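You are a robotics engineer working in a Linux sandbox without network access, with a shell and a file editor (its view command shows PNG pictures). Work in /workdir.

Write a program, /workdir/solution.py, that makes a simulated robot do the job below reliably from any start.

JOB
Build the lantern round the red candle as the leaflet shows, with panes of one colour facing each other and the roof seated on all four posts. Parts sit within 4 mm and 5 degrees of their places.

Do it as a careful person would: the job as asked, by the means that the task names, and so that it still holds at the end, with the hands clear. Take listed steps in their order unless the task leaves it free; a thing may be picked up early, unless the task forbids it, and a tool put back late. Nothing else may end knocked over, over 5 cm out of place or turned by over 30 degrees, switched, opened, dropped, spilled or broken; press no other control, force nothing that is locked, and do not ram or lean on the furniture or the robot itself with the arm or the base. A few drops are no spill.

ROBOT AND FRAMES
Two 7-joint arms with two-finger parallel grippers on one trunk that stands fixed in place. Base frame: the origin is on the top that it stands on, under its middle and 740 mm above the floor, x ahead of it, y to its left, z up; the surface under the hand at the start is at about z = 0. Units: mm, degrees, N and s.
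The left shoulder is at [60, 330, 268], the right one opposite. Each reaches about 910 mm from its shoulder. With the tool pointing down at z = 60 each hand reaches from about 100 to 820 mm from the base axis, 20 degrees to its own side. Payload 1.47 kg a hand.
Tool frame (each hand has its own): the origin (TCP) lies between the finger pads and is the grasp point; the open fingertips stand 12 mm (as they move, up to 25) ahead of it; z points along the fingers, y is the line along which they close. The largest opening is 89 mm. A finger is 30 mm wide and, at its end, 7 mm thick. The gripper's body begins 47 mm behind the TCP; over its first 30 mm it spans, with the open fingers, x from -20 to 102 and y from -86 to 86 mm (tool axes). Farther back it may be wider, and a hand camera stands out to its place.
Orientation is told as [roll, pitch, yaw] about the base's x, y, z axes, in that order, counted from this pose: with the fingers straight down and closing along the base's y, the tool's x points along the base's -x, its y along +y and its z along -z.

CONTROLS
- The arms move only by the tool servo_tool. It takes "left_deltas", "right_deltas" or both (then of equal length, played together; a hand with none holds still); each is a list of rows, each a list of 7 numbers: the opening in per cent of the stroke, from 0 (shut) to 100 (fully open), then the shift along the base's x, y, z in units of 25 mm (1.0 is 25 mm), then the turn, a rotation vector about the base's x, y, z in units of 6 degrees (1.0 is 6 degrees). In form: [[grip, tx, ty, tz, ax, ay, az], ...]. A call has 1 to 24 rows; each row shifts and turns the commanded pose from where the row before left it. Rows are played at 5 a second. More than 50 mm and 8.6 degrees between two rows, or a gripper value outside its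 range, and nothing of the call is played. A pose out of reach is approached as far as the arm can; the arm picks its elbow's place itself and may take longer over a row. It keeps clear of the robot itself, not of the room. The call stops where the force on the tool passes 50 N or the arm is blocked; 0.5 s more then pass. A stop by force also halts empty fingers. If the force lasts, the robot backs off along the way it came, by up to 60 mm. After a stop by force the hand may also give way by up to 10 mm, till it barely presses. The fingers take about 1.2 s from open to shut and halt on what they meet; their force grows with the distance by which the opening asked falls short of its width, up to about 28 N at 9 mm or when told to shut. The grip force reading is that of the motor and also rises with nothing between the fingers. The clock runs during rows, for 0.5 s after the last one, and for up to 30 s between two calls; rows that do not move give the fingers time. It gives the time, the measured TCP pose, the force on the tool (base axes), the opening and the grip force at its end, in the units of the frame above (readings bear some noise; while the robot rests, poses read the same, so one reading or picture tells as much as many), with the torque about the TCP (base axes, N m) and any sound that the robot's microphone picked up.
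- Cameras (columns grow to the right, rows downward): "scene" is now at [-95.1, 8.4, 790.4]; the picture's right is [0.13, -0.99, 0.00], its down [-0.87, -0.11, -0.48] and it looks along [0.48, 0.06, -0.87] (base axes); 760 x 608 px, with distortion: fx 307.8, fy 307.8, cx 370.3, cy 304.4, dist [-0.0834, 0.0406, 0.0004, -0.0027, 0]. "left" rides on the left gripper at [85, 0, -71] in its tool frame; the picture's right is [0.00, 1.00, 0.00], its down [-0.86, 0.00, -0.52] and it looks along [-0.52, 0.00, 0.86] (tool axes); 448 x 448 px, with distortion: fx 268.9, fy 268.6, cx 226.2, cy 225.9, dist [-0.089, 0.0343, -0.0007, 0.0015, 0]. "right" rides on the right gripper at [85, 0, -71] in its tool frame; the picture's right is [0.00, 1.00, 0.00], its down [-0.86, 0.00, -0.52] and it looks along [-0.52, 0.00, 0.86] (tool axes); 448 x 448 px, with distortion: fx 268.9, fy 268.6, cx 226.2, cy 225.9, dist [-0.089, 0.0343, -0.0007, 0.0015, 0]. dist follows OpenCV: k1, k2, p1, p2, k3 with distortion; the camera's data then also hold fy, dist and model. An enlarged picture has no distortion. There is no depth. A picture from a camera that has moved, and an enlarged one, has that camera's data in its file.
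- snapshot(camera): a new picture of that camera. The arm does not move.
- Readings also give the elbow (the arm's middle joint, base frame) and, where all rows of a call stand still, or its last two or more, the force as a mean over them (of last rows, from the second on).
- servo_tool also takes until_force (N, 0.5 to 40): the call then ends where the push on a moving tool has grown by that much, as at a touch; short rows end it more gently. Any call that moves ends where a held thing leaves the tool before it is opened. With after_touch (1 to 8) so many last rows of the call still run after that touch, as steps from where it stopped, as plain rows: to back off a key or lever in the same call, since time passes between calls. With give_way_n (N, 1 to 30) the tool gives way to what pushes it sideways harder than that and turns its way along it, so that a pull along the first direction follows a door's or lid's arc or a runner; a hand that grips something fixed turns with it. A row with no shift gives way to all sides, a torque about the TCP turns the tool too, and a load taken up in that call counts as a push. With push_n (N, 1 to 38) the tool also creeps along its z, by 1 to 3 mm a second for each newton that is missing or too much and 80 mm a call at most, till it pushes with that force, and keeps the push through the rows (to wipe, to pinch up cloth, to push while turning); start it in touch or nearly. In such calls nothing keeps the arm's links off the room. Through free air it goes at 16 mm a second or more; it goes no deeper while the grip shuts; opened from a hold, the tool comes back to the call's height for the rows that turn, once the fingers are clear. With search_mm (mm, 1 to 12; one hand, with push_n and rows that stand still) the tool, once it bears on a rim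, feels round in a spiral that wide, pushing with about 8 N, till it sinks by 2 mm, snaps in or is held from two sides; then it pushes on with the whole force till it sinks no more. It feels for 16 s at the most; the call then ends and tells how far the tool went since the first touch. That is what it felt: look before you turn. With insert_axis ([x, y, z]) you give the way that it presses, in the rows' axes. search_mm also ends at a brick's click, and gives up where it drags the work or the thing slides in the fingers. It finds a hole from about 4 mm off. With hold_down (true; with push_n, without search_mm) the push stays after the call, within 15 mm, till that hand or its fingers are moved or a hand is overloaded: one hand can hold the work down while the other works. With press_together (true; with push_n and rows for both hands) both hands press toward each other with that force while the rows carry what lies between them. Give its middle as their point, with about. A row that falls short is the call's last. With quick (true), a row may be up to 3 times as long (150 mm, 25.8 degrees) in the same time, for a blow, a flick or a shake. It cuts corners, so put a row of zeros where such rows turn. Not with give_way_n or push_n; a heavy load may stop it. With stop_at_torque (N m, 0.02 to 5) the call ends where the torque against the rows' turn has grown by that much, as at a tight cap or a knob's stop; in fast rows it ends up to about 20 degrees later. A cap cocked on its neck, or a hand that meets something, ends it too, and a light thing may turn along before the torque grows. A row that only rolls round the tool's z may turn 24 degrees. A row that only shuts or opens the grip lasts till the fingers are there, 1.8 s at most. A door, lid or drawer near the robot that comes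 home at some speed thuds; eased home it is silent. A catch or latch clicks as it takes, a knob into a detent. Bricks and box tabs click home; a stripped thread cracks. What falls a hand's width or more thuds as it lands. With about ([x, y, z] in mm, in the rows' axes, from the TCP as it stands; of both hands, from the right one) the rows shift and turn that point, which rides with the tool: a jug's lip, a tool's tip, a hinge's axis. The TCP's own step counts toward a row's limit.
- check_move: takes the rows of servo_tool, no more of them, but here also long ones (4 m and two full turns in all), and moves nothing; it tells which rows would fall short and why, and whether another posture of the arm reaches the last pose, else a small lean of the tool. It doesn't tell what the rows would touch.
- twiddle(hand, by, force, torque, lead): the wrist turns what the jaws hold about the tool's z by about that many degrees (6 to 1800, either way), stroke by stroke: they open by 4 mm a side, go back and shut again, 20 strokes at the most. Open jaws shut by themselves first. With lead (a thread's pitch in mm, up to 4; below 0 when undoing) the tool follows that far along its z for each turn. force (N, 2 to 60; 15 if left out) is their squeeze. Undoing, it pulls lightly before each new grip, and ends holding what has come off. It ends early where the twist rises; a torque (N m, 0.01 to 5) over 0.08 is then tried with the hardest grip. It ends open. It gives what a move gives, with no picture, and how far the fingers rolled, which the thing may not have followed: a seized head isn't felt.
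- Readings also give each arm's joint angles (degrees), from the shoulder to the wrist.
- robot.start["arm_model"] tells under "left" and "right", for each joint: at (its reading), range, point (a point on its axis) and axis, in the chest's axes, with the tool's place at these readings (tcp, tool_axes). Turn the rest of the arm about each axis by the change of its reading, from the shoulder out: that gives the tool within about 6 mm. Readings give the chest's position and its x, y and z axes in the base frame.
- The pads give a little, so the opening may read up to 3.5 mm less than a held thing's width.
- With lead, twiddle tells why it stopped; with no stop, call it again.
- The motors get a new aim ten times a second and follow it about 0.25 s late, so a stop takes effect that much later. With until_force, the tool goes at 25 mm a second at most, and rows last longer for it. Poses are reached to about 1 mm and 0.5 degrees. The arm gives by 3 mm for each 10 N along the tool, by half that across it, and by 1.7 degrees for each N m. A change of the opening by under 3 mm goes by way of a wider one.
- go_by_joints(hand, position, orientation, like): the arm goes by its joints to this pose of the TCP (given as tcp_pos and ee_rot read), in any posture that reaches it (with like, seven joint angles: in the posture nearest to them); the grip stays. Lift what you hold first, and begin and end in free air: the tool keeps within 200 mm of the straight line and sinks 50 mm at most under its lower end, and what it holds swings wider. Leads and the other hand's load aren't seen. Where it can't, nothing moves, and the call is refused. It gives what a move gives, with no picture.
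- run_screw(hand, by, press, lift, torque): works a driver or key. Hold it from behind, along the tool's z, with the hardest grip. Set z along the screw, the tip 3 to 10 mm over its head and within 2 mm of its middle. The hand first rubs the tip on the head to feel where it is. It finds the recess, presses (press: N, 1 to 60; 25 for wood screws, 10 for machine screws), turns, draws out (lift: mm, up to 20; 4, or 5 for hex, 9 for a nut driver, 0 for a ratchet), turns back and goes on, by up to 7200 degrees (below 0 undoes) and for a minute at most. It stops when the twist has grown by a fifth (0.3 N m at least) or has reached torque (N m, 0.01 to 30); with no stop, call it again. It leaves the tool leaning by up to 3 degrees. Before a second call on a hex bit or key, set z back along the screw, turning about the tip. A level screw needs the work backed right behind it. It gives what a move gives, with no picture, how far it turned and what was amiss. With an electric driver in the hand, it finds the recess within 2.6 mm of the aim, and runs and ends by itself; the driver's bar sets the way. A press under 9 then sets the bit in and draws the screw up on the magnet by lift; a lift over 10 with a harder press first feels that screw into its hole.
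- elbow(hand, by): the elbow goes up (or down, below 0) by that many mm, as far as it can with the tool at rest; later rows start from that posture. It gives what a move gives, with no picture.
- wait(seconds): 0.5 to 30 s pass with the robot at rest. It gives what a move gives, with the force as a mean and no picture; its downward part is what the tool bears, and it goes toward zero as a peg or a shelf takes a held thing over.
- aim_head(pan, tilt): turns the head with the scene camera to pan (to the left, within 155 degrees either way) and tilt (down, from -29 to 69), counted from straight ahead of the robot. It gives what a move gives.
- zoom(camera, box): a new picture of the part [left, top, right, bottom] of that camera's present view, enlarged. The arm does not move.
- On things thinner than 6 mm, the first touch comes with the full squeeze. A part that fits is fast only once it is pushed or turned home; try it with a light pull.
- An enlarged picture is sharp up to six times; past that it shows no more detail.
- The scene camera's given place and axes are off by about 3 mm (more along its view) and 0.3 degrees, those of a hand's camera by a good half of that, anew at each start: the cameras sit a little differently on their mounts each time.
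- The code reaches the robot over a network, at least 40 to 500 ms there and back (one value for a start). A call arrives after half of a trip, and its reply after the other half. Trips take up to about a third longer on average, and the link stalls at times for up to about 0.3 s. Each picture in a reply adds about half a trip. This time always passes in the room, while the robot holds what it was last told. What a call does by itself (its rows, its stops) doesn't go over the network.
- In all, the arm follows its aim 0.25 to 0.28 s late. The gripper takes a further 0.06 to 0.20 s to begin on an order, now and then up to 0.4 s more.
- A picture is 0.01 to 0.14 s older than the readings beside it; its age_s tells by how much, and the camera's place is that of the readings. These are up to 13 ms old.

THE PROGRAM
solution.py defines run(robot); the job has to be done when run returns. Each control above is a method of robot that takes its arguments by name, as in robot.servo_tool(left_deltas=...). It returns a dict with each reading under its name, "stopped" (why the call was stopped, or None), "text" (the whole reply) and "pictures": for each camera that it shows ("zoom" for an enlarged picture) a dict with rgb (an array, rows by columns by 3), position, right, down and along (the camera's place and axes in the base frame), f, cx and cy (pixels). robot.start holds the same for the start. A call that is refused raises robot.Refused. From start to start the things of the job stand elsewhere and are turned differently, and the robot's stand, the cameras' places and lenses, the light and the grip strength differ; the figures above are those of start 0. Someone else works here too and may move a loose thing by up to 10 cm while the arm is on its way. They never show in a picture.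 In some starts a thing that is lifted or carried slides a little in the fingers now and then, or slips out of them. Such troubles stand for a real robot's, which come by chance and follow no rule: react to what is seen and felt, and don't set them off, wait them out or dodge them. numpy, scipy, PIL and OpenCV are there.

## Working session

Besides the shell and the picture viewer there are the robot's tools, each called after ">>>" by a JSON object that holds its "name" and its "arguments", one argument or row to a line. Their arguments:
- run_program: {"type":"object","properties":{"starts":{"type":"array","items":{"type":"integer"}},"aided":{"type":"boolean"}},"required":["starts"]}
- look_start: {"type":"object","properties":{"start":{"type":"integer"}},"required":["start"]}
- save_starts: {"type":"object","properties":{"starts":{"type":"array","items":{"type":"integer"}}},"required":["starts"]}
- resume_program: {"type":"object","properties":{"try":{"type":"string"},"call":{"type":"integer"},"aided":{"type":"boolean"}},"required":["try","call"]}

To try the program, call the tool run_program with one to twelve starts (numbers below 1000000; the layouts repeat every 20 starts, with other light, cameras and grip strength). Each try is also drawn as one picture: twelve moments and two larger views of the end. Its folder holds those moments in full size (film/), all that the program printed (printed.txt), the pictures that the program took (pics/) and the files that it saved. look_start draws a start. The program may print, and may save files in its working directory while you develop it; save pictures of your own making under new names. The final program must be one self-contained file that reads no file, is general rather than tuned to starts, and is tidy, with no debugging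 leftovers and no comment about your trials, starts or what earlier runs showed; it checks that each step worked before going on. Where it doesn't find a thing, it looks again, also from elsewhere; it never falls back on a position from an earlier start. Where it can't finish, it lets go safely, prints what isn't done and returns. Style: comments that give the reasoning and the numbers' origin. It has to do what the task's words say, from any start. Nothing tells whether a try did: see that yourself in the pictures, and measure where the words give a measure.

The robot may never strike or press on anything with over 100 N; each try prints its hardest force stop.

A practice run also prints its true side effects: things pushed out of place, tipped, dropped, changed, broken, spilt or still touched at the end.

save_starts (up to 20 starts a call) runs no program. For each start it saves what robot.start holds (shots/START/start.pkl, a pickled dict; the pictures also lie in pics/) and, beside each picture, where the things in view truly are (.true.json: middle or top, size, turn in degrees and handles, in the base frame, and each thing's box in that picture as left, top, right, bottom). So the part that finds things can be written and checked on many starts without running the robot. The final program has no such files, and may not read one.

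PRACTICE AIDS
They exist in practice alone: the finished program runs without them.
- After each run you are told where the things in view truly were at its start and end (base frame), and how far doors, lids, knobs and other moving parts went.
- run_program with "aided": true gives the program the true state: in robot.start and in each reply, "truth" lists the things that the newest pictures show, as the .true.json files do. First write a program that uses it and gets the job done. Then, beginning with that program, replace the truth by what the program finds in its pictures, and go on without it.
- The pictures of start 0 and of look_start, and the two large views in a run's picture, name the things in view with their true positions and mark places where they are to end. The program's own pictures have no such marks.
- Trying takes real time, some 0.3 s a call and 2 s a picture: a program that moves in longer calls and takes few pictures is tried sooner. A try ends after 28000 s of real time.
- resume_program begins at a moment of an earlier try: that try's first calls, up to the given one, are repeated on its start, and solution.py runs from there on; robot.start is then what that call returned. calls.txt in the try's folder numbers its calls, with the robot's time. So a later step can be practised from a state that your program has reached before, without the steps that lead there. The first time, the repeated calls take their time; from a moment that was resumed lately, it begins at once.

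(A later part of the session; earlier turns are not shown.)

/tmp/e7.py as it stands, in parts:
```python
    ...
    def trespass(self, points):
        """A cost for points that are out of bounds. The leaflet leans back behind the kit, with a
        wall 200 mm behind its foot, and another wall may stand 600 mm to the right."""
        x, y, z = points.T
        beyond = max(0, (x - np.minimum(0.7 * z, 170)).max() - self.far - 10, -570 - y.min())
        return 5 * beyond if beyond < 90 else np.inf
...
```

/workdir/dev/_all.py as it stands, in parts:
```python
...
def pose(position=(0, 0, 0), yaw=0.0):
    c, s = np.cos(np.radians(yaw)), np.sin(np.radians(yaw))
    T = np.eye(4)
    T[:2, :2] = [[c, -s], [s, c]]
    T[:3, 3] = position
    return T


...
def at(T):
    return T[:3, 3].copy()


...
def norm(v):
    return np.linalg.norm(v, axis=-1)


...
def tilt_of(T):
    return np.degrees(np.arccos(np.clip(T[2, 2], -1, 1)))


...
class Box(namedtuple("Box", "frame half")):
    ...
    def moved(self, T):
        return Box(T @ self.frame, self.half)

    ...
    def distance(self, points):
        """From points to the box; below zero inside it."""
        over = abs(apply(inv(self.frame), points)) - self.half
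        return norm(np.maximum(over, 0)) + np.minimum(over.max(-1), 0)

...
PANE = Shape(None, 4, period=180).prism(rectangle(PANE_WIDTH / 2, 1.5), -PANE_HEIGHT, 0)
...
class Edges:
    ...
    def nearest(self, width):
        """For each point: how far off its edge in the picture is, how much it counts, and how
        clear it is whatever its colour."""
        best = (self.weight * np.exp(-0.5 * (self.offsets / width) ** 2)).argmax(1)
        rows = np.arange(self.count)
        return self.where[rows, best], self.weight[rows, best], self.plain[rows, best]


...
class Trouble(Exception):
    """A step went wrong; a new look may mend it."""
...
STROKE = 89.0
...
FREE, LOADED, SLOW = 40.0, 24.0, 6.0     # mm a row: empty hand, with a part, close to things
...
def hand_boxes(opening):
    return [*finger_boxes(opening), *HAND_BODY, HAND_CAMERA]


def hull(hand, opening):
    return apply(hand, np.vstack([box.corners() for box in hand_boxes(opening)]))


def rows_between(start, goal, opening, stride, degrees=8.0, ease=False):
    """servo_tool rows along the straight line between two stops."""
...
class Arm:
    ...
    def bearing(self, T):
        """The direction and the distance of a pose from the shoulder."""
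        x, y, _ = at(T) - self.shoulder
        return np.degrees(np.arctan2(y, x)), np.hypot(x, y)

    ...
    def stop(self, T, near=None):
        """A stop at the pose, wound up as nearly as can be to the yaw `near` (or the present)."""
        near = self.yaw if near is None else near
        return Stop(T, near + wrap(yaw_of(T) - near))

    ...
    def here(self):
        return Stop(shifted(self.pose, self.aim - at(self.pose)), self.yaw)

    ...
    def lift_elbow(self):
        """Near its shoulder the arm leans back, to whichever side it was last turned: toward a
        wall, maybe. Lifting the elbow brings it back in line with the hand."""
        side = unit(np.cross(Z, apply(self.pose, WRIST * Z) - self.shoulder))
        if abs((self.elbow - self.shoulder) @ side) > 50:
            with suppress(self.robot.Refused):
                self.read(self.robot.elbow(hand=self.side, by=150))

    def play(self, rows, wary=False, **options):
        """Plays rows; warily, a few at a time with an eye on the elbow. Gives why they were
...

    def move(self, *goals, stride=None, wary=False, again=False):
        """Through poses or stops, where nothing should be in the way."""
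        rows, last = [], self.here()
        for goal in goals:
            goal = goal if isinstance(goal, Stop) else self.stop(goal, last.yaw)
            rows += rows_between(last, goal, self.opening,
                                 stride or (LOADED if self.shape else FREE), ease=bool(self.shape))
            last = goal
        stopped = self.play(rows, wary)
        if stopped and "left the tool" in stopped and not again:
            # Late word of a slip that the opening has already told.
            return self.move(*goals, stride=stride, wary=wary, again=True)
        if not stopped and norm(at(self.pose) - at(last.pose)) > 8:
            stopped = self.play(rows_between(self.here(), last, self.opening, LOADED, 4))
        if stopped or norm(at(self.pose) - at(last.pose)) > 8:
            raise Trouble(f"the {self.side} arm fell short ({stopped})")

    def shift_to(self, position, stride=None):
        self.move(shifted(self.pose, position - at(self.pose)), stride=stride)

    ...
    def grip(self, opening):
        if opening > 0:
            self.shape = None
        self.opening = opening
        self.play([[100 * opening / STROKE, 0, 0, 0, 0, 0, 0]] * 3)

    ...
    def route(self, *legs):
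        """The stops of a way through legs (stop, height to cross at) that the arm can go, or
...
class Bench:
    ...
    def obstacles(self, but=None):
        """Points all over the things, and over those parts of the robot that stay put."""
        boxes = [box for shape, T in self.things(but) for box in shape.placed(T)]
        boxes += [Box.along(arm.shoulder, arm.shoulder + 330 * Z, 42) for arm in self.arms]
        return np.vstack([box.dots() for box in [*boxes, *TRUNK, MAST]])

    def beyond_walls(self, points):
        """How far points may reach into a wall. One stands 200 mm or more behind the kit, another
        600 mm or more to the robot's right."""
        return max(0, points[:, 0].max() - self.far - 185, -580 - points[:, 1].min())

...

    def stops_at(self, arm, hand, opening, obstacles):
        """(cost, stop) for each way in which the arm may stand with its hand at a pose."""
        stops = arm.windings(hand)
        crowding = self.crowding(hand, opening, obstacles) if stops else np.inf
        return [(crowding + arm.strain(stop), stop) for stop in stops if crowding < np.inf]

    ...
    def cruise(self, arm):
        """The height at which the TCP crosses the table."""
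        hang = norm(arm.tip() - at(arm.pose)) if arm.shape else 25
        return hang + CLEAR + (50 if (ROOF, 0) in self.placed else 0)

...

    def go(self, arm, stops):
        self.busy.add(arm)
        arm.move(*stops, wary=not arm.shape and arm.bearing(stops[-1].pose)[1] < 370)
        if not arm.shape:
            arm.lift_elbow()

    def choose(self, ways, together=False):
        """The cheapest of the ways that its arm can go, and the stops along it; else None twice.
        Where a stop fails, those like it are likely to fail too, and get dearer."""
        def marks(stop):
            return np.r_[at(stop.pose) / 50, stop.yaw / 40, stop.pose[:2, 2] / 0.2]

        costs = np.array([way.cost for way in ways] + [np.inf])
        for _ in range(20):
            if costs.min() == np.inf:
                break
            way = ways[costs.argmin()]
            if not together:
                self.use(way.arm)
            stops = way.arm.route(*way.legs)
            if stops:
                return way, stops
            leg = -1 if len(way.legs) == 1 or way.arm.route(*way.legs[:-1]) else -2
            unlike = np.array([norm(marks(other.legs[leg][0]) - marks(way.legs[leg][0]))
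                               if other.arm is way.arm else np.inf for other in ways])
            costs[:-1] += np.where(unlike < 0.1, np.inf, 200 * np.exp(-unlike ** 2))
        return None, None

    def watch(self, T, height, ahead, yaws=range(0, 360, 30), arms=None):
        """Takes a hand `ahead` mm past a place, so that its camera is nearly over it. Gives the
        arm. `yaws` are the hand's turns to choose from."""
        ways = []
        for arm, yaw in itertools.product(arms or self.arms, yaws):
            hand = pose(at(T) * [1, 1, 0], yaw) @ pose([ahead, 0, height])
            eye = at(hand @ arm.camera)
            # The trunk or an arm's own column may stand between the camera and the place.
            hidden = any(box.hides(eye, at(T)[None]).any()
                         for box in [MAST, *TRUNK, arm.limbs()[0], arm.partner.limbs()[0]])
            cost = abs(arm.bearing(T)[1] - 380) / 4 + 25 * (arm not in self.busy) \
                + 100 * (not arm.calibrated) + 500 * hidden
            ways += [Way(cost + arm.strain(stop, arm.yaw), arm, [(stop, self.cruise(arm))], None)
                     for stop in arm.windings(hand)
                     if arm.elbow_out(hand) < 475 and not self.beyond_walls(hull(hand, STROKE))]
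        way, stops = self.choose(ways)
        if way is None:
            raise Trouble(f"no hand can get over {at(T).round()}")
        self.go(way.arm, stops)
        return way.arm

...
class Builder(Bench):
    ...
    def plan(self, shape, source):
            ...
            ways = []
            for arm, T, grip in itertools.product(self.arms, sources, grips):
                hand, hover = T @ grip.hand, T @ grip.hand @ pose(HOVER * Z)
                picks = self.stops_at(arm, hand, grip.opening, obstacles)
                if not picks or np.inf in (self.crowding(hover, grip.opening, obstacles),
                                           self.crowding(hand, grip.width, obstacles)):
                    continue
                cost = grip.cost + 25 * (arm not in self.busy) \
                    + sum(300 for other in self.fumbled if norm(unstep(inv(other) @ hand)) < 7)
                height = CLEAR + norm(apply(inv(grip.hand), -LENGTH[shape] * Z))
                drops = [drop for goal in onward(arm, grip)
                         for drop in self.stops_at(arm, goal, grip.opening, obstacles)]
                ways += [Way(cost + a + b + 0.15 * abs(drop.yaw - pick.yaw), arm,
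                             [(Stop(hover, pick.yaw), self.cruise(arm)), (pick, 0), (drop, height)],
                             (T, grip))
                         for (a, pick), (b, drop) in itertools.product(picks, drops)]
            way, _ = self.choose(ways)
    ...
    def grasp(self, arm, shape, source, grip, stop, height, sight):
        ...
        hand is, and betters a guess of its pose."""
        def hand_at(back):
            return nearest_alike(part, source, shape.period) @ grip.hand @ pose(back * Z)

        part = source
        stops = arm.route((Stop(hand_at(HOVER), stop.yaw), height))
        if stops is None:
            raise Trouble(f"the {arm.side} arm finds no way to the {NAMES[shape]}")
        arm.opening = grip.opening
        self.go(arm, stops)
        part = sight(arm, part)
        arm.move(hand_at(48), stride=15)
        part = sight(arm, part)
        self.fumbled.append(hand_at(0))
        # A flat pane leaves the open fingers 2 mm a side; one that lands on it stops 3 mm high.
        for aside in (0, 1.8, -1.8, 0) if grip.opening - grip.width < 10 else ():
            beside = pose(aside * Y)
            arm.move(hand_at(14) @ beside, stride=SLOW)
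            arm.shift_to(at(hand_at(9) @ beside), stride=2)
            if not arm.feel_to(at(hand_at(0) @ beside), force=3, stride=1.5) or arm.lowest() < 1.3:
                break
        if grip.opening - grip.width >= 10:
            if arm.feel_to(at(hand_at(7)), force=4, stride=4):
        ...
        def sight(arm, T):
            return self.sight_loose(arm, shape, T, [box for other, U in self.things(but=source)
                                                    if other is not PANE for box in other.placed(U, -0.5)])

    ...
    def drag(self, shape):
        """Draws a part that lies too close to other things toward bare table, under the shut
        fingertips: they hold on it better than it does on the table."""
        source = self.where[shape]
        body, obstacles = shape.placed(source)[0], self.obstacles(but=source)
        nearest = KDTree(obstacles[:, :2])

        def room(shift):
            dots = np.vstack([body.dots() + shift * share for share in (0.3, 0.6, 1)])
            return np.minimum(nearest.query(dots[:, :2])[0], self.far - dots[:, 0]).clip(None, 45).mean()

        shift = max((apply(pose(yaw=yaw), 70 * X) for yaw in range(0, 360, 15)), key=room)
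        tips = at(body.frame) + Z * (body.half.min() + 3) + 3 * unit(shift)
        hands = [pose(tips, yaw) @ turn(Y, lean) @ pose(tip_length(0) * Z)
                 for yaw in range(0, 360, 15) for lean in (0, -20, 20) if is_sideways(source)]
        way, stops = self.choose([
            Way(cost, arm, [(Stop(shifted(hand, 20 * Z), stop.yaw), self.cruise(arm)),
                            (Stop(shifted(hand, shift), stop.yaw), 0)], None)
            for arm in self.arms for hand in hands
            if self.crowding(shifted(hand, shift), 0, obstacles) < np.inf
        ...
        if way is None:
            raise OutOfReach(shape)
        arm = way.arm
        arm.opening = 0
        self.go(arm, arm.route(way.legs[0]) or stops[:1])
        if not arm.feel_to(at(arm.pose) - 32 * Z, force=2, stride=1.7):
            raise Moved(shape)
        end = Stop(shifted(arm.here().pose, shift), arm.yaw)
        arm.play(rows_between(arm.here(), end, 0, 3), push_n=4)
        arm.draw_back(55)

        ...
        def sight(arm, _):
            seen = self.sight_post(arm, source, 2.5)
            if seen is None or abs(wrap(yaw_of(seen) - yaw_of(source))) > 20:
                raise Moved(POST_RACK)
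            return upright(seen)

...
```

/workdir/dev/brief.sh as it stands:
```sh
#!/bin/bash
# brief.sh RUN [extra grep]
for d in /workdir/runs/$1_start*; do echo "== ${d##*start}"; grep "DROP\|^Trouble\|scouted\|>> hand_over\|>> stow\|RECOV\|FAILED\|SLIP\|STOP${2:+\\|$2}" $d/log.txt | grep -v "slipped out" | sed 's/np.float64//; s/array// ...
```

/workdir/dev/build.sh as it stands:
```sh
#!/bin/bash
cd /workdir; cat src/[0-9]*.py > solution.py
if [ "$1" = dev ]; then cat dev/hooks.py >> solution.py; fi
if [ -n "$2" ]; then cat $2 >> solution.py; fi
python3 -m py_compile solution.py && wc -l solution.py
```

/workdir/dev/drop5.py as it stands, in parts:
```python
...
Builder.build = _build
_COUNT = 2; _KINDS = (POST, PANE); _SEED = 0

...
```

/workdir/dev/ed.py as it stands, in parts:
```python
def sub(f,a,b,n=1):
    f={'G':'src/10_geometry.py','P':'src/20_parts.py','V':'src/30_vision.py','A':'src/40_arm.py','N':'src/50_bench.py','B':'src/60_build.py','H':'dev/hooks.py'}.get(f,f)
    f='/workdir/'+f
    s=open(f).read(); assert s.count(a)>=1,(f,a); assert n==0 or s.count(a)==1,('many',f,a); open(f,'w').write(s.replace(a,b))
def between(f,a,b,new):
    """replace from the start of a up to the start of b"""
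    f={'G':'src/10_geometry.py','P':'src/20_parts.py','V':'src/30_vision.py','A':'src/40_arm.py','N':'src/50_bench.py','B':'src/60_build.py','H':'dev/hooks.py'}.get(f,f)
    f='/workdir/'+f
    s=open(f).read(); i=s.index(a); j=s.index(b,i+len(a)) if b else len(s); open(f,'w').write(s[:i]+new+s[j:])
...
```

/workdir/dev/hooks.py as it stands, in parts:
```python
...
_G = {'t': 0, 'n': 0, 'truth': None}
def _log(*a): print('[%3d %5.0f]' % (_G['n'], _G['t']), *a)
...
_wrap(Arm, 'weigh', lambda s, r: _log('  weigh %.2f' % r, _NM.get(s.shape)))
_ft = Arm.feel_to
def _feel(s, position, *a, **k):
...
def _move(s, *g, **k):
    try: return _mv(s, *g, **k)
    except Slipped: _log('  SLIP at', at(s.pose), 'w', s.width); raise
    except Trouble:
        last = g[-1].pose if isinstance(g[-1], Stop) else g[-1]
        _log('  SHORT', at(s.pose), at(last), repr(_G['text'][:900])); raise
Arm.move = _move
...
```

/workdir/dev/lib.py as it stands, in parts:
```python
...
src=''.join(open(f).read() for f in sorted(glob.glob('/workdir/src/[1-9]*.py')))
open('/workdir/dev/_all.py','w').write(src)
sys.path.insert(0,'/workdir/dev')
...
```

```bash
cd /workdir && cat > /tmp/e4.py <<'EOF'
import sys; sys.path.insert(0,'/workdir/dev')
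from ed import *
between(N, '    def beyond_walls(', '    def stops_at(', '''    def trespass(self, points):
        """How far points may reach into the leaflet, which leans back from just behind the kit, or
        into a wall: one stands 200 mm or more behind the kit, one 600 mm or more to the right."""
        x, y, z = points.T
        return max(0, (x - 0.7 * z).max() - self.far - 10, x.max() - self.far - 185, -580 - y.min())

    def crowding(self, hand, opening, obstacles):
        """How badly a hand stands to what is around it; infinite if it would touch."""
        corners = hull(hand, opening)
        near = obstacles[((obstacles > corners.min(0) - 20) & (obstacles < corners.max(0) + 20)).all(1)]
        room = min(box.moved(hand).distance(near).min(initial=20) for box in hand_boxes(opening))
        # Fingertips may be sent a little into the table: they stop at its touch.
        if room < 1 or corners[:16, 2].min() < -4 or corners[16:, 2].min() < 3:
            return np.inf
        return 20 * max(0, 18 - room) + 12 * self.trespass(corners)

''')
sub(N, "not self.beyond_walls(hull(hand, STROKE))", "not self.trespass(hull(hand, STROKE))")
between(N, '    def go(self', '    def choose(', '''    def go(self, arm, stops):
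        """Along a route. Far under the crossing height the hand feels its way, for not all that
        stands on the table is mapped."""
        self.busy.add(arm)
        low = len(stops) > 1 and stops[-1].pose[2, 3] < self.cruise(arm) - 15
        arm.move(*stops[:-1] if low else stops,
                 wary=not arm.shape and arm.bearing(stops[-1].pose)[1] < 370)
        if not arm.shape:
            arm.lift_elbow()
        if low:
            arm.move(stops[-1], stride=4, until_force=5)

''')
between(A, '    def move(self', '    def shift_to(', '''    def move(self, *goals, stride=None, **options):
        """Through poses or stops, where nothing should be in the way."""
        rows, last = [], self.here()
        for goal in goals:
            goal = goal if isinstance(goal, Stop) else self.stop(goal, last.yaw)
            rows += rows_between(last, goal, self.opening,
                                 stride or (LOADED if self.shape else FREE), ease=bool(self.shape))
            last = goal
        stopped = self.play(rows, **options)
        if stopped and "left the tool" in stopped:     # late word of a slip that is known already
            return self.move(*goals, stride=stride, **options)
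        if not stopped and norm(at(self.pose) - at(last.pose)) > 8:
            stopped = self.play(rows_between(self.here(), last, self.opening, LOADED, 4))
        if stopped or norm(at(self.pose) - at(last.pose)) > 8:
            raise Trouble(f"the {self.side} arm {'met something' if stopped else 'fell short'}")

''')
sub(B, '''        arm.opening = grip.opening
        self.go(arm, stops)
        part = sight(arm, part)
        arm.move(hand_at(48), stride=15)
        part = sight(arm, part)
        self.fumbled.append(hand_at(0))
''', '''        self.fumbled.append(hand_at(0))    # till it has worked
        arm.opening = grip.opening
        self.go(arm, stops)
        part = sight(arm, part)
        arm.move(hand_at(48), stride=4, until_force=5)
        part = sight(arm, part)
''')
sub(B, "sum(300 for other in self.fumbled", "sum(600 for other in self.fumbled")
sub(B, "push_n=4)", "push_n=6)")
sub(H, "_ft = Arm.feel_to", '''_pl = Arm.play
def _play(s, rows, *a, **k):
    p0 = at(s.pose); r = _pl(s, rows, *a, **k)
    if 'push_n' in k: _log('  dragged', p0, at(s.pose) - p0, 'F', s.force, 'tilt %.0f' % tilt_of(s.pose), r)
    return r
Arm.play = _play
_ft = Arm.feel_to''')
sub(H, "repr(_G['text'][:900])", "repr(_G['text'][-300:])")
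EOF
python3 /tmp/e4.py && sed -i 's/_KINDS = (POST, PANE)/_KINDS = (PANE,)/; s/_COUNT = 2/_COUNT = 3/' dev/drop5.py && dev/build.sh dev dev/drop5.py
```

```text
2389 solution.py
```

>>> {"name": "run_program", "arguments": {
  "starts": [5,8]
}}

```text
start 5: the program ran to its end; ended at 1681 s after 1001 calls; force stops 0; side effects: none; picture: runs/027_start5/film.png
truly, at the start (base frame, mm): lantern foot middle [348.0, 14.0, 12.0], turned 6.0 degrees; pillar candle middle [257.0, 243.0, 40.0], turned -4.0 degrees; grooved post middle [344.0, 288.0, 83.0], turned 127.0 degrees; grooved post middle [377.0, 244.0, 83.0], turned -143.0 degrees; grooved post middle [410.0, 200.0, 83.0], turned 37.0 degrees; grooved post middle [444.0, 157.0, 83.0], turned -143.0 degrees; amber pane middle [454.0, -205.0, 68.0], turned 0.0 degrees; frosted pane middle [454.0, -249.0, 68.0], turned 0.0 degrees; amber pane middle [453.0, -337.0, 68.0], turned 0.0 degrees; frosted pane middle [453.0, -289.0, 68.0], turned 0.0 degrees; lantern roof middle [163.0, -101.0, 33.0], turned 40.0 degrees; post block middle [394.0, 222.0, 15.0], turned -53.0 degrees; pane block middle [454.0, -269.0, 15.0], turned -90.0 degrees; leaflet middle [626.0, -14.0, 133.0], turned -90.0 degrees
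truly, at the end (base frame, mm): lantern foot middle [348.0, 14.0, 12.0], turned 6.0 degrees; pillar candle middle [257.0, 243.0, 40.0], turned -4.0 degrees; grooved post middle [344.0, 288.0, 83.0], turned 127.0 degrees; grooved post middle [377.0, 244.0, 83.0], turned -143.0 degrees; grooved post middle [410.0, 200.0, 83.0], turned 37.0 degrees; grooved post middle [444.0, 157.0, 83.0], turned -143.0 degrees; amber pane middle [454.0, -205.0, 68.0], turned 0.0 degrees; frosted pane middle [454.0, -249.0, 68.0], turned 0.0 degrees; amber pane middle [154.0, 117.0, 43.0], turned 90.0 degrees; frosted pane middle [453.0, -289.0, 68.0], turned 0.0 degrees; lantern roof middle [163.0, -101.0, 33.0], turned 40.0 degrees; pane block middle [454.0, -269.0, 15.0], turned -90.0 degrees; wooden lid middle [638.0, 420.0, 79.0], turned -96.0 degrees; post block middle [394.0, 222.0, 15.0], turned -53.0 degrees
RECOVERED pane 9
RECOVERED pane 7
RECOVERED pane 5
Not in place: candle, post, post, post, post, pane, pane, pane, pane, roof.
[1001  1681] END

start 8: the program ran to its end; ended at 1944 s after 999 calls; force stops 0; side effects: none; picture: runs/027_start8/film.png
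truly, at the start (base frame, mm): lantern foot middle [427.0, 41.0, 12.0], turned -96.0 degrees; pillar candle middle [375.0, -97.0, 40.0], turned -123.0 degrees; grooved post middle [472.0, 377.0, 83.0], turned 77.0 degrees; grooved post middle [460.0, 323.0, 83.0], turned 167.0 degrees; grooved post middle [447.0, 270.0, 83.0], turned -13.0 degrees; grooved post middle [435.0, 216.0, 83.0], turned 167.0 degrees; amber pane middle [436.0, -217.0, 68.0], turned 1.0 degrees; frosted pane middle [437.0, -261.0, 68.0], turned 1.0 degrees; amber pane middle [438.0, -349.0, 68.0], turned 1.0 degrees; frosted pane middle [438.0, -301.0, 68.0], turned 1.0 degrees; lantern roof middle [172.0, -175.0, 33.0], turned -133.0 degrees; post block middle [453.0, 297.0, 15.0], turned -103.0 degrees; pane block middle [437.0, -281.0, 15.0], turned -89.0 degrees; leaflet middle [637.0, 0.0, 133.0], turned -90.0 degrees; wooden lid middle [638.0, 420.0, 79.0], turned -96.0 degrees; candle middle [638.0, 420.0, 40.0], turned -96.0 degrees
truly, at the end (base frame, mm): lantern foot middle [427.0, 41.0, 12.0], turned -96.0 degrees; pillar candle middle [380.0, -99.0, 40.0], turned -121.0 degrees; grooved post middle [472.0, 377.0, 83.0], turned 77.0 degrees; grooved post middle [460.0, 323.0, 83.0], turned 167.0 degrees; grooved post middle [447.0, 270.0, 83.0], turned -13.0 degrees; grooved post middle [435.0, 216.0, 83.0], turned 167.0 degrees; amber pane middle [436.0, -217.0, 68.0], turned 1.0 degrees; frosted pane middle [437.0, -261.0, 68.0], turned 1.0 degrees; amber pane middle [314.0, 31.0, 14.0], turned 164.0 degrees; frosted pane middle [438.0, -301.0, 68.0], turned 1.0 degrees; lantern roof middle [172.0, -175.0, 33.0], turned -133.0 degrees; post block middle [453.0, 297.0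, 15.0], turned -103.0 degrees; pane block middle [437.0, -281.0, 15.0], turned -89.0 degrees; wooden lid middle [638.0, 420.0, 79.0], turned -96.0 degrees
Trouble: the pane isn't where it was.
[275   491] SOUND heard: thud
RECOVERED pane 8
[470   829] SOUND heard: thud
FAILED pane 2
Not in place: candle, post, post, post, post, pane, pane, pane, pane, roof.
[999  1944] END
```

```bash
cd /workdir && dev/brief.sh 027 "dragged" | cut -c1-115 | head -75
```

```text
== 5
[ 96   111] DROP pane [448.3 -19.  111.4]
[125   161]   scouted 0.95 (([452.16,  10.5 ,  14.98]), (89.4964463966435))
[137   203]   dragged [452.5   7.5  44.8] [ -0.3 -69.3   0.6] F [0.9 3.1 4.3] tilt 0 None
[171   255]   scouted 0.80 (([453.33, -54.01,  14.34]), (90.02410590202606))
[178   286]   dragged [452.6 -57.   43.5] [-36.  -59.7  -3.6] F [0.2 0.1 2.3] tilt 0 None
[208   340]   scouted 0.88 (([432.29, -97.91,  14.48]), (89.88135927385555))
[215   372]   dragged [ 431.1 -100.3   42.7] [-60.4 -36.3 -15.3] F [1.2 0.  3.5] tilt 0 None
[242   415]   scouted 0.92 (([432.41, -98.56,  15.34]), (89.90737070647947))
[249   445]   dragged [ 430.1 -100.    43.1] [-60.1 -35.7 -15.3] F [0.8 1.  2.4] tilt 0 None
[276   487]   scouted 0.92 (([431.2 , -99.26,  15.19]), (98.16352762572124))
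[290   518] >> hand_over
[293   523] >> stow
[329   592]   scouted 0.72 (([180.17,  69.14,   2.09]), (90.38831349810955))
[343   626] >> hand_over
RECOVERED pane 9
[379   681] DROP pane [325.6 -84.3 102.4]
[429   747]   scouted 0.94 (([346.54, -94.7 ,  13.67]), (90.08067130310371))
[444   792]   dragged [344.3 -98.9  39.7] [-19.3 -66.8 -15.3] F [1.1 3.9 5.2] tilt 0 None
[500   866]   scouted 0.93 (([346.22, -94.91,  13.38]), (90.0088801139689))
[514   909]   dragged [ 345.6 -100.    39.4] [-18.  -65.7 -14.9] F [0.4 4.3 8.2] tilt 0 None
[566   981]   scouted 0.92 (([346.01, -95.07,  13.49]), (89.98734250904855))
[580  1022]   dragged [345.1 -95.6  40.6] [-18.3 -67.6 -13.5] F [1.  2.8 5.7] tilt 0 None
[635  1099]   scouted 0.77 (([ 340.54, -120.21,    2.46]), (90.7176757724763))
[645  1135]   dragged [ 339.6 -123.3   27.4] [-35.  -58.7  -0.1] F [0.7 1.9 7.9] tilt 0 None
[690  1191]   scouted 0.71 (([ 314.58, -168.37,    2.11]), (90.80574084244864))
[705  1224] >> hand_over
RECOVERED pane 7
[742  1278] DROP pane [327.9 -85.9 102.3]
[793  1348]   scouted 0.68 (([352.25, -98.14,   2.47]), (89.7774261306731))
[807  1390]   dragged [350.4 -98.2  27.4] [-35.  -60.1  -0.2] F [1.  2.  6.1] tilt 0 None
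[867  1471]   scouted 0.69 (([ 325.  , -149.73,    1.73]), (88.67388322042103))
[884  1514]   dragged [ 325.1 -151.1   27.4] [-34.4 -59.3   0. ] F [0.5 2.4 4.7] tilt 0 None
[935  1575]   scouted 0.78 (([ 298.99, -200.14,    2.25]), (91.3274729579243))
[950  1609] >> hand_over
RECOVERED pane 5
[981  1650] >> stow
== 8
[ 93   137] DROP pane [325.3   7.5 110.6]
[133   206]   scouted 0.92 (([320.84,  33.08,  15.24]), (89.92806386264137))
Trouble: the pane isn't where it was.
[191   323]   scouted 0.70 (([237.22,  30.63,   2.08]), (89.88781400117685))
[210   376]   dragged [240.   33.5  27.4] [37.  58.5 -0.1] F [-1.5 -1.4  6.2] tilt 0 None
[256   445]   scouted 0.75 (([272.14,  78.32,   2.59]), (89.71514759663035))
[273   486] >> hand_over
[275   491] STOP stopped in row 19 (left hand): the held thing left the tool; the commanded pose is now the me
[275   491]   SLIP at [303.4  50.8 351.8] w 46.0
[335   583]   scouted 0.83 (([287.  , -61.32,   2.84]), (89.76237242522416))
[349   630]   dragged [286.5 -59.1  27.5] [-34.6  57.7  -0.3] F [ 1.9 -2.3  7.6] tilt 0 None
[413   727]   scouted 0.67 (([256.86, -13.79,   1.9 ]), (90.24506663796373))
[434   774] >> hand_over
RECOVERED pane 8
[470   829] DROP pane [335.2  84.6 104. ]
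[516   904]   scouted 0.92 (([319.07,  32.91,  16.  ]), (92.80002472165312))
[523   939]   dragged [315.2  32.4  43.7] [-66.7  -0.6 -19.2] F [3.5 1.1 5.9] tilt 0 None
[557   990]   scouted 0.91 (([318.3 ,  32.95,  15.59]), (92.87982963450064))
[564  1026]   dragged [315.1  32.3  43.6] [-67.7  -1.9 -19.2] F [ 3.8 -0.8  5.8] tilt 0 None
[600  1082]   scouted 0.92 (([318.05,  32.56,  15.86]), (87.1571216434054))
[607  1117]   dragged [315.   30.4  43.8] [-67.4   0.  -19.3] F [3.3 0.5 6.2] tilt 0 None
[642  1172]   scouted 0.93 (([317.35,  32.61,  15.81]), (92.79149862373377))
[649  1206]   dragged [314.1  31.4  43.4] [-68.   -1.  -18.9] F [3.8 0.8 7.2] tilt 0 None
[685  1261]   scouted 0.93 (([316.93,  32.57,  15.6 ]), (87.34993391588375))
[692  1294]   dragged [313.7  32.7  43.6] [-66.7  -0.9 -19.2] F [4.  0.8 7.1] tilt 0 None
[727  1347]   scouted 0.93 (([316.43,  32.39,  15.47]), (87.45850505755183))
[734  1382]   dragged [313.3  32.8  43.4] [-67.6  -0.9 -18.9] F [3.7 1.4 5.7] tilt 0 None
[768  1438]   scouted 0.93 (([316.13,  32.23,  15.14]), (92.55653897800522))
[775  1474]   dragged [313.5  31.7  43.6] [-67.1  -1.7 -19.3] F [4.2 0.7 5.9] tilt 0 None
[811  1531]   scouted 0.89 (([315.79,  32.17,  15.41]), (87.4834091547633))
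[818  1568]   dragged [312.   31.9  43. ] [-67.3  -1.3 -18.7] F [3.3 0.1 6.8] tilt 0 None
[854  1623]   scouted 0.90 (([315.26,  31.98,  15.02]), (87.53558673026413))
[861  1659]   dragged [312.3  31.3  43.3] [-68.   -0.8 -18.8] F [3.7 0.8 6.2] tilt 0 None
[896  1713]   scouted 0.93 (([314.87,  32.03,  15.35]), (92.62059077755042))
[903  1747]   dragged [311.1  31.6  43.1] [-67.1  -0.6 -18.6] F [ 3.2 -0.6  5.2] tilt 1 None
[938  1799]   scouted 0.90 (([314.46,  31.86,  15.53]), (87.45166502671006))
[945  1834]   dragged [311.9  31.4  43.2] [-67.6  -1.  -18.6] F [ 5.2 -0.3  6.4] tilt 0 None
```

```bash
cd /workdir && cat > /tmp/e5.py <<'EOF'
import sys; sys.path.insert(0,'/workdir/dev')
from ed import *
between(B, '        def room(shift):', '        shift = max(', '''        def merit(shift):
            dots = np.vstack([body.dots() + shift * share for share in (0.3, 0.6, 1)])
            room = np.minimum(nearest.query(dots[:, :2])[0], self.far - dots[:, 0]).clip(None, 45)
            # Down a pane that leans, the fingertips would only slide.
            return room.mean() - 2 * abs(shift @ source[:3, 1]) * (shape is PANE)

''')
sub(B, "key=room)", "key=merit)")
sub(B, '''        """Draws a part that lies too close to other things toward bare table, under the shut
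        fingertips: they hold on it better than it does on the table."""''', '''        """Draws a part that lies too close to other things toward bare table, under the shut
        fingertips."""''')
EOF
python3 /tmp/e5.py && dev/build.sh dev
```

```text
2340 solution.py
```

>>> {"name": "run_program", "arguments": {
  "starts": [20,22,23,24,35,36,37,39]
}}

```text
start 20: the program ran to its end; ended at 1058 s after 882 calls; force stops 0; side effects: none; picture: runs/028_start20/film.png
truly, at the start (base frame, mm): lantern foot middle [403.0, 62.0, 12.0], turned 44.0 degrees; pillar candle middle [526.0, 364.0, 40.0], turned -100.0 degrees; grooved post middle [361.0, 383.0, 83.0], turned 60.0 degrees; grooved post middle [333.0, 336.0, 83.0], turned 150.0 degrees; grooved post middle [306.0, 288.0, 83.0], turned -30.0 degrees; grooved post middle [279.0, 240.0, 83.0], turned 150.0 degrees; amber pane middle [438.0, -84.0, 68.0], turned -5.0 degrees; frosted pane middle [434.0, -128.0, 68.0], turned -5.0 degrees; amber pane middle [427.0, -215.0, 68.0], turned -5.0 degrees; frosted pane middle [431.0, -168.0, 68.0], turned -5.0 degrees; lantern roof middle [182.0, -219.0, 33.0], turned 86.0 degrees; pane block middle [433.0, -148.0, 15.0], turned -95.0 degrees; post block middle [320.0, 312.0, 15.0], turned -120.0 degrees; leaflet middle [621.0, 87.0, 133.0], turned -92.0 degrees; wooden lid middle [638.0, 470.0, 79.0], turned -96.0 degrees; candle middle [638.0, 470.0, 40.0], turned -96.0 degrees
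truly, at the end (base frame, mm): lantern foot middle [403.0, 62.0, 12.0], turned 44.0 degrees; pillar candle middle [403.0, 61.0, 56.0], turned -112.0 degrees; grooved post middle [402.0, -6.0, 83.0], turned 44.0 degrees; grooved post middle [404.0, 130.0, 83.0], turned -135.0 degrees; grooved post middle [335.0, 63.0, 83.0], turned -46.0 degrees; grooved post middle [471.0, 60.0, 83.0], turned 134.0 degrees; amber pane middle [437.0, 96.0, 84.0], turned -46.0 degrees; frosted pane middle [370.0, 97.0, 84.0], turned 44.0 degrees; amber pane middle [369.0, 28.0, 84.0], turned -46.0 degrees; frosted pane middle [436.0, 27.0, 84.0], turned 44.0 degrees; lantern roof middle [140.0, -185.0, 33.0], turned 84.0 degrees; pane block middle [433.0, -148.0, 15.0], turned -95.0 degrees
Trouble: the left arm fell short.
Trouble: the left arm finds no way aside.
Trouble: the left arm fell short.
Trouble: the left arm fell short.
Trouble: the left arm finds no way aside.
Not in place: roof.
[882  1052] END

start 22: the program ran to its end; ended at 654 s after 477 calls; force stops 0; side effects: none; picture: runs/028_start22/film.png
truly, at the start (base frame, mm): lantern foot middle [429.0, 8.0, 12.0], turned -84.0 degrees; pillar candle middle [250.0, -118.0, 40.0], turned 34.0 degrees; grooved post middle [346.0, 389.0, 83.0], turned 98.0 degrees; grooved post middle [354.0, 335.0, 83.0], turned -172.0 degrees; grooved post middle [362.0, 280.0, 83.0], turned 8.0 degrees; grooved post middle [370.0, 226.0, 83.0], turned -172.0 degrees; amber pane middle [451.0, -167.0, 68.0], turned 5.0 degrees; frosted pane middle [455.0, -211.0, 68.0], turned 5.0 degrees; amber pane middle [463.0, -298.0, 68.0], turned 5.0 degrees; frosted pane middle [458.0, -251.0, 68.0], turned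 5.0 degrees; lantern roof middle [256.0, 90.0, 33.0], turned 70.0 degrees; pane block middle [457.0, -231.0, 15.0], turned -85.0 degrees; post block middle [358.0, 308.0, 15.0], turned -82.0 degrees; leaflet middle [637.0, 0.0, 133.0], turned -90.0 degrees
truly, at the end (base frame, mm): lantern foot middle [429.0, 8.0, 12.0], turned -84.0 degrees; pillar candle middle [429.0, 7.0, 56.0], turned 45.0 degrees; grooved post middle [482.0, -35.0, 83.0], turned 97.0 degrees; grooved post middle [377.0, 50.0, 83.0], turned -84.0 degrees; grooved post middle [387.0, -45.0, 83.0], turned 5.0 degrees; grooved post middle [472.0, 60.0, 83.0], turned -174.0 degrees; amber pane middle [425.0, 55.0, 84.0], turned 6.0 degrees; frosted pane middle [477.0, 13.0, 84.0], turned -84.0 degrees; frosted pane middle [382.0, 2.0, 84.0], turned 96.0 degrees; lantern roof middle [430.0, 9.0, 181.0], turned 96.0 degrees; post block middle [358.0, 308.0, 15.0], turned -82.0 degrees; wooden lid middle [638.0, 420.0, 79.0], turned -96.0 degrees
The lantern is built.
[477   654] END

start 23: the program ran to its end; ended at 736 s after 497 calls; force stops 0; side effects: none; picture: runs/028_start23/film.png
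truly, at the start (base frame, mm): lantern foot middle [413.0, 142.0, 12.0], turned -2.0 degrees; pillar candle middle [266.0, 159.0, 40.0], turned 131.0 degrees; grooved post middle [361.0, 465.0, 83.0], turned 109.0 degrees; grooved post middle [379.0, 413.0, 83.0], turned -161.0 degrees; grooved post middle [397.0, 361.0, 83.0], turned 19.0 degrees; grooved post middle [416.0, 309.0, 83.0], turned -161.0 degrees; amber pane middle [452.0, -109.0, 68.0], turned -1.0 degrees; frosted pane middle [451.0, -153.0, 68.0], turned -1.0 degrees; amber pane middle [449.0, -241.0, 68.0], turned -1.0 degrees; frosted pane middle [450.0, -194.0, 68.0], turned -1.0 degrees; lantern roof middle [194.0, 5.0, 33.0], turned -150.0 degrees; post block middle [388.0, 387.0, 15.0], turned -71.0 degrees; pane block middle [451.0, -173.0, 15.0], turned -91.0 degrees; wooden lid middle [638.0, 520.0, 79.0], turned -96.0 degrees; leaflet middle [632.0, 111.0, 133.0], turned -90.0 degrees; candle middle [638.0, 520.0, 40.0], turned -96.0 degrees
truly, at the end (base frame, mm): lantern foot middle [413.0, 142.0, 12.0], turned -2.0 degrees; pillar candle middle [413.0, 142.0, 56.0], turned 131.0 degrees; grooved post middle [459.0, 92.0, 83.0], turned 88.0 degrees; grooved post middle [366.0, 191.0, 83.0], turned -91.0 degrees; grooved post middle [363.0, 96.0, 83.0], turned -2.0 degrees; grooved post middle [462.0, 188.0, 83.0], turned 178.0 degrees; frosted pane middle [365.0, 143.0, 84.0], turned 88.0 degrees; lantern roof middle [414.0, 143.0, 181.0], turned 178.0 degrees; post block middle [389.0, 387.0, 15.0], turned -71.0 degrees; wooden lid middle [638.0, 520.0, 79.0], turned -96.0 degrees
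The lantern is built.
[497   736] END

start 24: the program ran to its end; ended at 789 s after 693 calls; force stops 0; side effects: none; picture: runs/028_start24/film.png
truly, at the start (base frame, mm): lantern foot middle [403.0, -181.0, 12.0], turned -95.0 degrees; pillar candle middle [142.0, -218.0, 40.0], turned -9.0 degrees; grooved post middle [369.0, 185.0, 83.0], turned 76.0 degrees; grooved post middle [356.0, 132.0, 83.0], turned 166.0 degrees; grooved post middle [343.0, 78.0, 83.0], turned -14.0 degrees; grooved post middle [330.0, 25.0, 83.0], turned 166.0 degrees; amber pane middle [408.0, -356.0, 68.0], turned -4.0 degrees; frosted pane middle [404.0, -400.0, 68.0], turned -4.0 degrees; amber pane middle [398.0, -487.0, 68.0], turned -4.0 degrees; frosted pane middle [401.0, -440.0, 68.0], turned -4.0 degrees; lantern roof middle [167.0, -483.0, 33.0], turned 127.0 degrees; leaflet middle [614.0, -184.0, 133.0], turned -92.0 degrees; pane block middle [403.0, -420.0, 15.0], turned -94.0 degrees; post block middle [350.0, 105.0, 15.0], turned -104.0 degrees; wooden lid middle [638.0, 220.0, 79.0], turned -96.0 degrees; candle middle [638.0, 220.0, 40.0], turned -96.0 degrees
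truly, at the end (base frame, mm): lantern foot middle [403.0, -181.0, 12.0], turned -95.0 degrees; pillar candle middle [403.0, -180.0, 56.0], turned 21.0 degrees; grooved post middle [447.0, -233.0, 83.0], turned 86.0 degrees; grooved post middle [360.0, -129.0, 83.0], turned -95.0 degrees; grooved post middle [351.0, -224.0, 83.0], turned -5.0 degrees; grooved post middle [455.0, -137.0, 83.0], turned 175.0 degrees; amber pane middle [400.0, -229.0, 84.0], turned -6.0 degrees; frosted pane middle [355.0, -177.0, 84.0], turned 85.0 degrees; lantern roof middle [403.0, -182.0, 181.0], turned 85.0 degrees; pane block middle [403.0, -420.0, 15.0], turned -95.0 degrees
Trouble: the left arm finds no place for the candle.
The lantern is built.
[693   788] END

start 35: the program ran to its end; ended at 818 s after 574 calls; force stops 0; side effects: none; picture: runs/028_start35/film.png
truly, at the start (base frame, mm): lantern foot middle [179.0, 23.0, 12.0], turned -171.0 degrees; pillar candle middle [421.0, 13.0, 40.0], turned 47.0 degrees; grooved post middle [310.0, 305.0, 83.0], turned 91.0 degrees; grooved post middle [311.0, 250.0, 83.0], turned -179.0 degrees; grooved post middle [312.0, 195.0, 83.0], turned 1.0 degrees; grooved post middle [314.0, 140.0, 83.0], turned -179.0 degrees; amber pane middle [423.0, -87.0, 68.0], turned 15.0 degrees; frosted pane middle [435.0, -130.0, 68.0], turned 15.0 degrees; amber pane middle [458.0, -214.0, 68.0], turned 15.0 degrees; frosted pane middle [445.0, -169.0, 68.0], turned 15.0 degrees; lantern roof middle [228.0, -324.0, 33.0], turned -60.0 degrees; post block middle [312.0, 222.0, 15.0], turned -89.0 degrees; pane block middle [440.0, -149.0, 15.0], turned -75.0 degrees; leaflet middle [634.0, 83.0, 133.0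], turned -90.0 degrees
truly, at the end (base frame, mm): lantern foot middle [179.0, 23.0, 12.0], turned -171.0 degrees; grooved post middle [124.0, 63.0, 83.0], turned -81.0 degrees; grooved post middle [234.0, -16.0, 83.0], turned 99.0 degrees; grooved post middle [139.0, -32.0, 83.0], turned 7.0 degrees; amber pane middle [186.0, -24.0, 84.0], turned 9.0 degrees; frosted pane middle [132.0, 16.0, 84.0], turned 99.0 degrees; lantern roof middle [179.0, 24.0, 181.0], turned -81.0 degrees; wooden lid middle [638.0, 420.0, 79.0], turned -96.0 degrees; post block middle [312.0, 222.0, 15.0], turned -89.0 degrees
Trouble: the roof isn't where it was.
The lantern is built.
[574   818] END

start 36: the program ran to its end; ended at 889 s after 694 calls; force stops 0; side effects: none; picture: runs/028_start36/film.png
truly, at the start (base frame, mm): lantern foot middle [315.0, 70.0, 12.0], turned 58.0 degrees; pillar candle middle [98.0, 210.0, 40.0], turned 43.0 degrees; grooved post middle [326.0, 432.0, 83.0], turned 96.0 degrees; grooved post middle [332.0, 377.0, 83.0], turned -174.0 degrees; grooved post middle [338.0, 323.0, 83.0], turned 6.0 degrees; grooved post middle [344.0, 268.0, 83.0], turned -174.0 degrees; amber pane middle [448.0, -113.0, 68.0], turned 1.0 degrees; frosted pane middle [449.0, -157.0, 68.0], turned 1.0 degrees; amber pane middle [451.0, -245.0, 68.0], turned 1.0 degrees; frosted pane middle [450.0, -197.0, 68.0], turned 1.0 degrees; lantern roof middle [251.0, -230.0, 33.0], turned -12.0 degrees; leaflet middle [558.0, 182.0, 133.0], turned -86.0 degrees; post block middle [335.0, 350.0, 15.0], turned -84.0 degrees; pane block middle [449.0, -177.0, 15.0], turned -89.0 degrees; wooden lid middle [638.0, 520.0, 79.0], turned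 -96.0 degrees
truly, at the end (base frame, mm): lantern foot middle [315.0, 70.0, 12.0], turned 58.0 degrees; pillar candle middle [315.0, 69.0, 56.0], turned 42.0 degrees; grooved post middle [330.0, 4.0, 83.0], turned 58.0 degrees; grooved post middle [300.0, 136.0, 83.0], turned -122.0 degrees; grooved post middle [249.0, 54.0, 83.0], turned -32.0 degrees; grooved post middle [381.0, 85.0, 83.0], turned 148.0 degrees; amber pane middle [340.0, 111.0, 84.0], turned -32.0 degrees; frosted pane middle [274.0, 95.0, 84.0], turned 59.0 degrees; amber pane middle [290.0, 28.0, 84.0], turned -32.0 degrees; lantern roof middle [315.0, 69.0, 181.0], turned -32.0 degrees; post block middle [335.0, 350.0, 15.0], turned -84.0 degrees; wooden lid middle [638.0, 520.0, 79.0], turned -96.0 degrees
The lantern is built.
[694   889] END

start 37: the program ran to its end; ended at 1121 s after 988 calls; force stops 0; side effects: none; picture: runs/028_start37/film.png
truly, at the start (base frame, mm): lantern foot middle [81.0, 148.0, 12.0], turned 156.0 degrees; pillar candle middle [238.0, -108.0, 40.0], turned -97.0 degrees; grooved post middle [244.0, 152.0, 83.0], turned 123.0 degrees; grooved post middle [274.0, 106.0, 83.0], turned -147.0 degrees; grooved post middle [304.0, 60.0, 83.0], turned 33.0 degrees; grooved post middle [335.0, 14.0, 83.0], turned -147.0 degrees; amber pane middle [361.0, -119.0, 68.0], turned 23.0 degrees; frosted pane middle [379.0, -160.0, 68.0], turned 23.0 degrees; amber pane middle [413.0, -240.0, 68.0], turned 23.0 degrees; frosted pane middle [395.0, -197.0, 68.0], turned 23.0 degrees; lantern roof middle [279.0, -397.0, 33.0], turned -162.0 degrees; post block middle [289.0, 83.0, 15.0], turned -57.0 degrees; leaflet middle [587.0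, -50.0, 133.0], turned -90.0 degrees; pane block middle [387.0, -178.0, 15.0], turned -67.0 degrees; wooden lid middle [588.0, 370.0, 79.0], turned -96.0 degrees; candle middle [588.0, 370.0, 40.0], turned -96.0 degrees
truly, at the end (base frame, mm): lantern foot middle [81.0, 148.0, 12.0], turned 156.0 degrees; pillar candle middle [82.0, 147.0, 56.0], turned -28.0 degrees; grooved post middle [57.0, 212.0, 83.0], turned -114.0 degrees; grooved post middle [18.0, 123.0, 83.0], turned -24.0 degrees; grooved post middle [144.0, 173.0, 83.0], turned 156.0 degrees; grooved post middle [106.0, 84.0, 83.0], turned 66.0 degrees; amber pane middle [37.0, 167.0, 84.0], turned 66.0 degrees; frosted pane middle [101.0, 192.0, 84.0], turned 156.0 degrees; amber pane middle [125.0, 128.0, 84.0], turned 66.0 degrees; frosted pane middle [62.0, 104.0, 84.0], turned -24.0 degrees; lantern roof middle [82.0, 148.0, 181.0], turned 156.0 degrees; wooden lid middle [588.0, 370.0, 79.0], turned -96.0 degrees; wooden lid middle [613.0, 465.0, 79.0], turned -82.0 degrees; candle middle [588.0, 370.0, 40.0], turned -96.0 degrees
Trouble: the right arm fell short.
Trouble: the right arm fell short.
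The lantern is built.
[988  1121] END

start 39: the program ran to its end; ended at 1047 s after 809 calls; force stops 0; side effects: none; picture: runs/028_start39/film.png
truly, at the start (base frame, mm): lantern foot middle [224.0, 42.0, 12.0], turned 18.0 degrees; pillar candle middle [-65.0, 79.0, 40.0], turned 78.0 degrees; grooved post middle [197.0, 345.0, 83.0], turned 96.0 degrees; grooved post middle [203.0, 290.0, 83.0], turned -174.0 degrees; grooved post middle [208.0, 235.0, 83.0], turned 6.0 degrees; grooved post middle [214.0, 180.0, 83.0], turned -174.0 degrees; amber pane middle [251.0, -204.0, 68.0], turned 0.0 degrees; frosted pane middle [251.0, -248.0, 68.0], turned 0.0 degrees; amber pane middle [252.0, -336.0, 68.0], turned 0.0 degrees; frosted pane middle [251.0, -289.0, 68.0], turned 0.0 degrees; lantern roof middle [24.0, -168.0, 33.0], turned -141.0 degrees; leaflet middle [431.0, 22.0, 133.0], turned -89.0 degrees; pane block middle [251.0, -269.0, 15.0], turned -90.0 degrees; wooden lid middle [438.0, 420.0, 79.0], turned -96.0 degrees; post block middle [206.0, 263.0, 15.0], turned -84.0 degrees; candle middle [438.0, 420.0, 40.0], turned -96.0 degrees
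truly, at the end (base frame, mm): lantern foot middle [224.0, 42.0, 12.0], turned 18.0 degrees; pillar candle middle [224.0, 42.0, 56.0], turned 155.0 degrees; grooved post middle [164.0, 72.0, 83.0], turned -72.0 degrees; grooved post middle [285.0, 11.0, 83.0], turned 109.0 degrees; grooved post middle [193.0, -19.0, 83.0], turned 18.0 degrees; grooved post middle [255.0, 103.0, 83.0], turned -162.0 degrees; amber pane middle [209.0, 88.0, 84.0], turned 18.0 degrees; frosted pane middle [179.0, 26.0, 84.0], turned 108.0 degrees; lantern roof middle [223.0, 43.0, 181.0], turned -162.0 degrees; wooden lid middle [438.0, 420.0, 79.0], turned -96.0 degrees; wooden lid middle [463.0, 515.0, 79.0], turned -82.0 degrees; candle middle [438.0, 420.0, 40.0], turned -96.0 degrees; candle middle [463.0, 515.0, 40.0], turned -82.0 degrees; pane block middle [251.0, -269.0, 15.0], turned -90.0 degrees; post block middle [206.0, 263.0, 15.0], turned -84.0 degrees
Trouble: the pane doesn't sit as it should.
The lantern is built.
[809  1047] END
```

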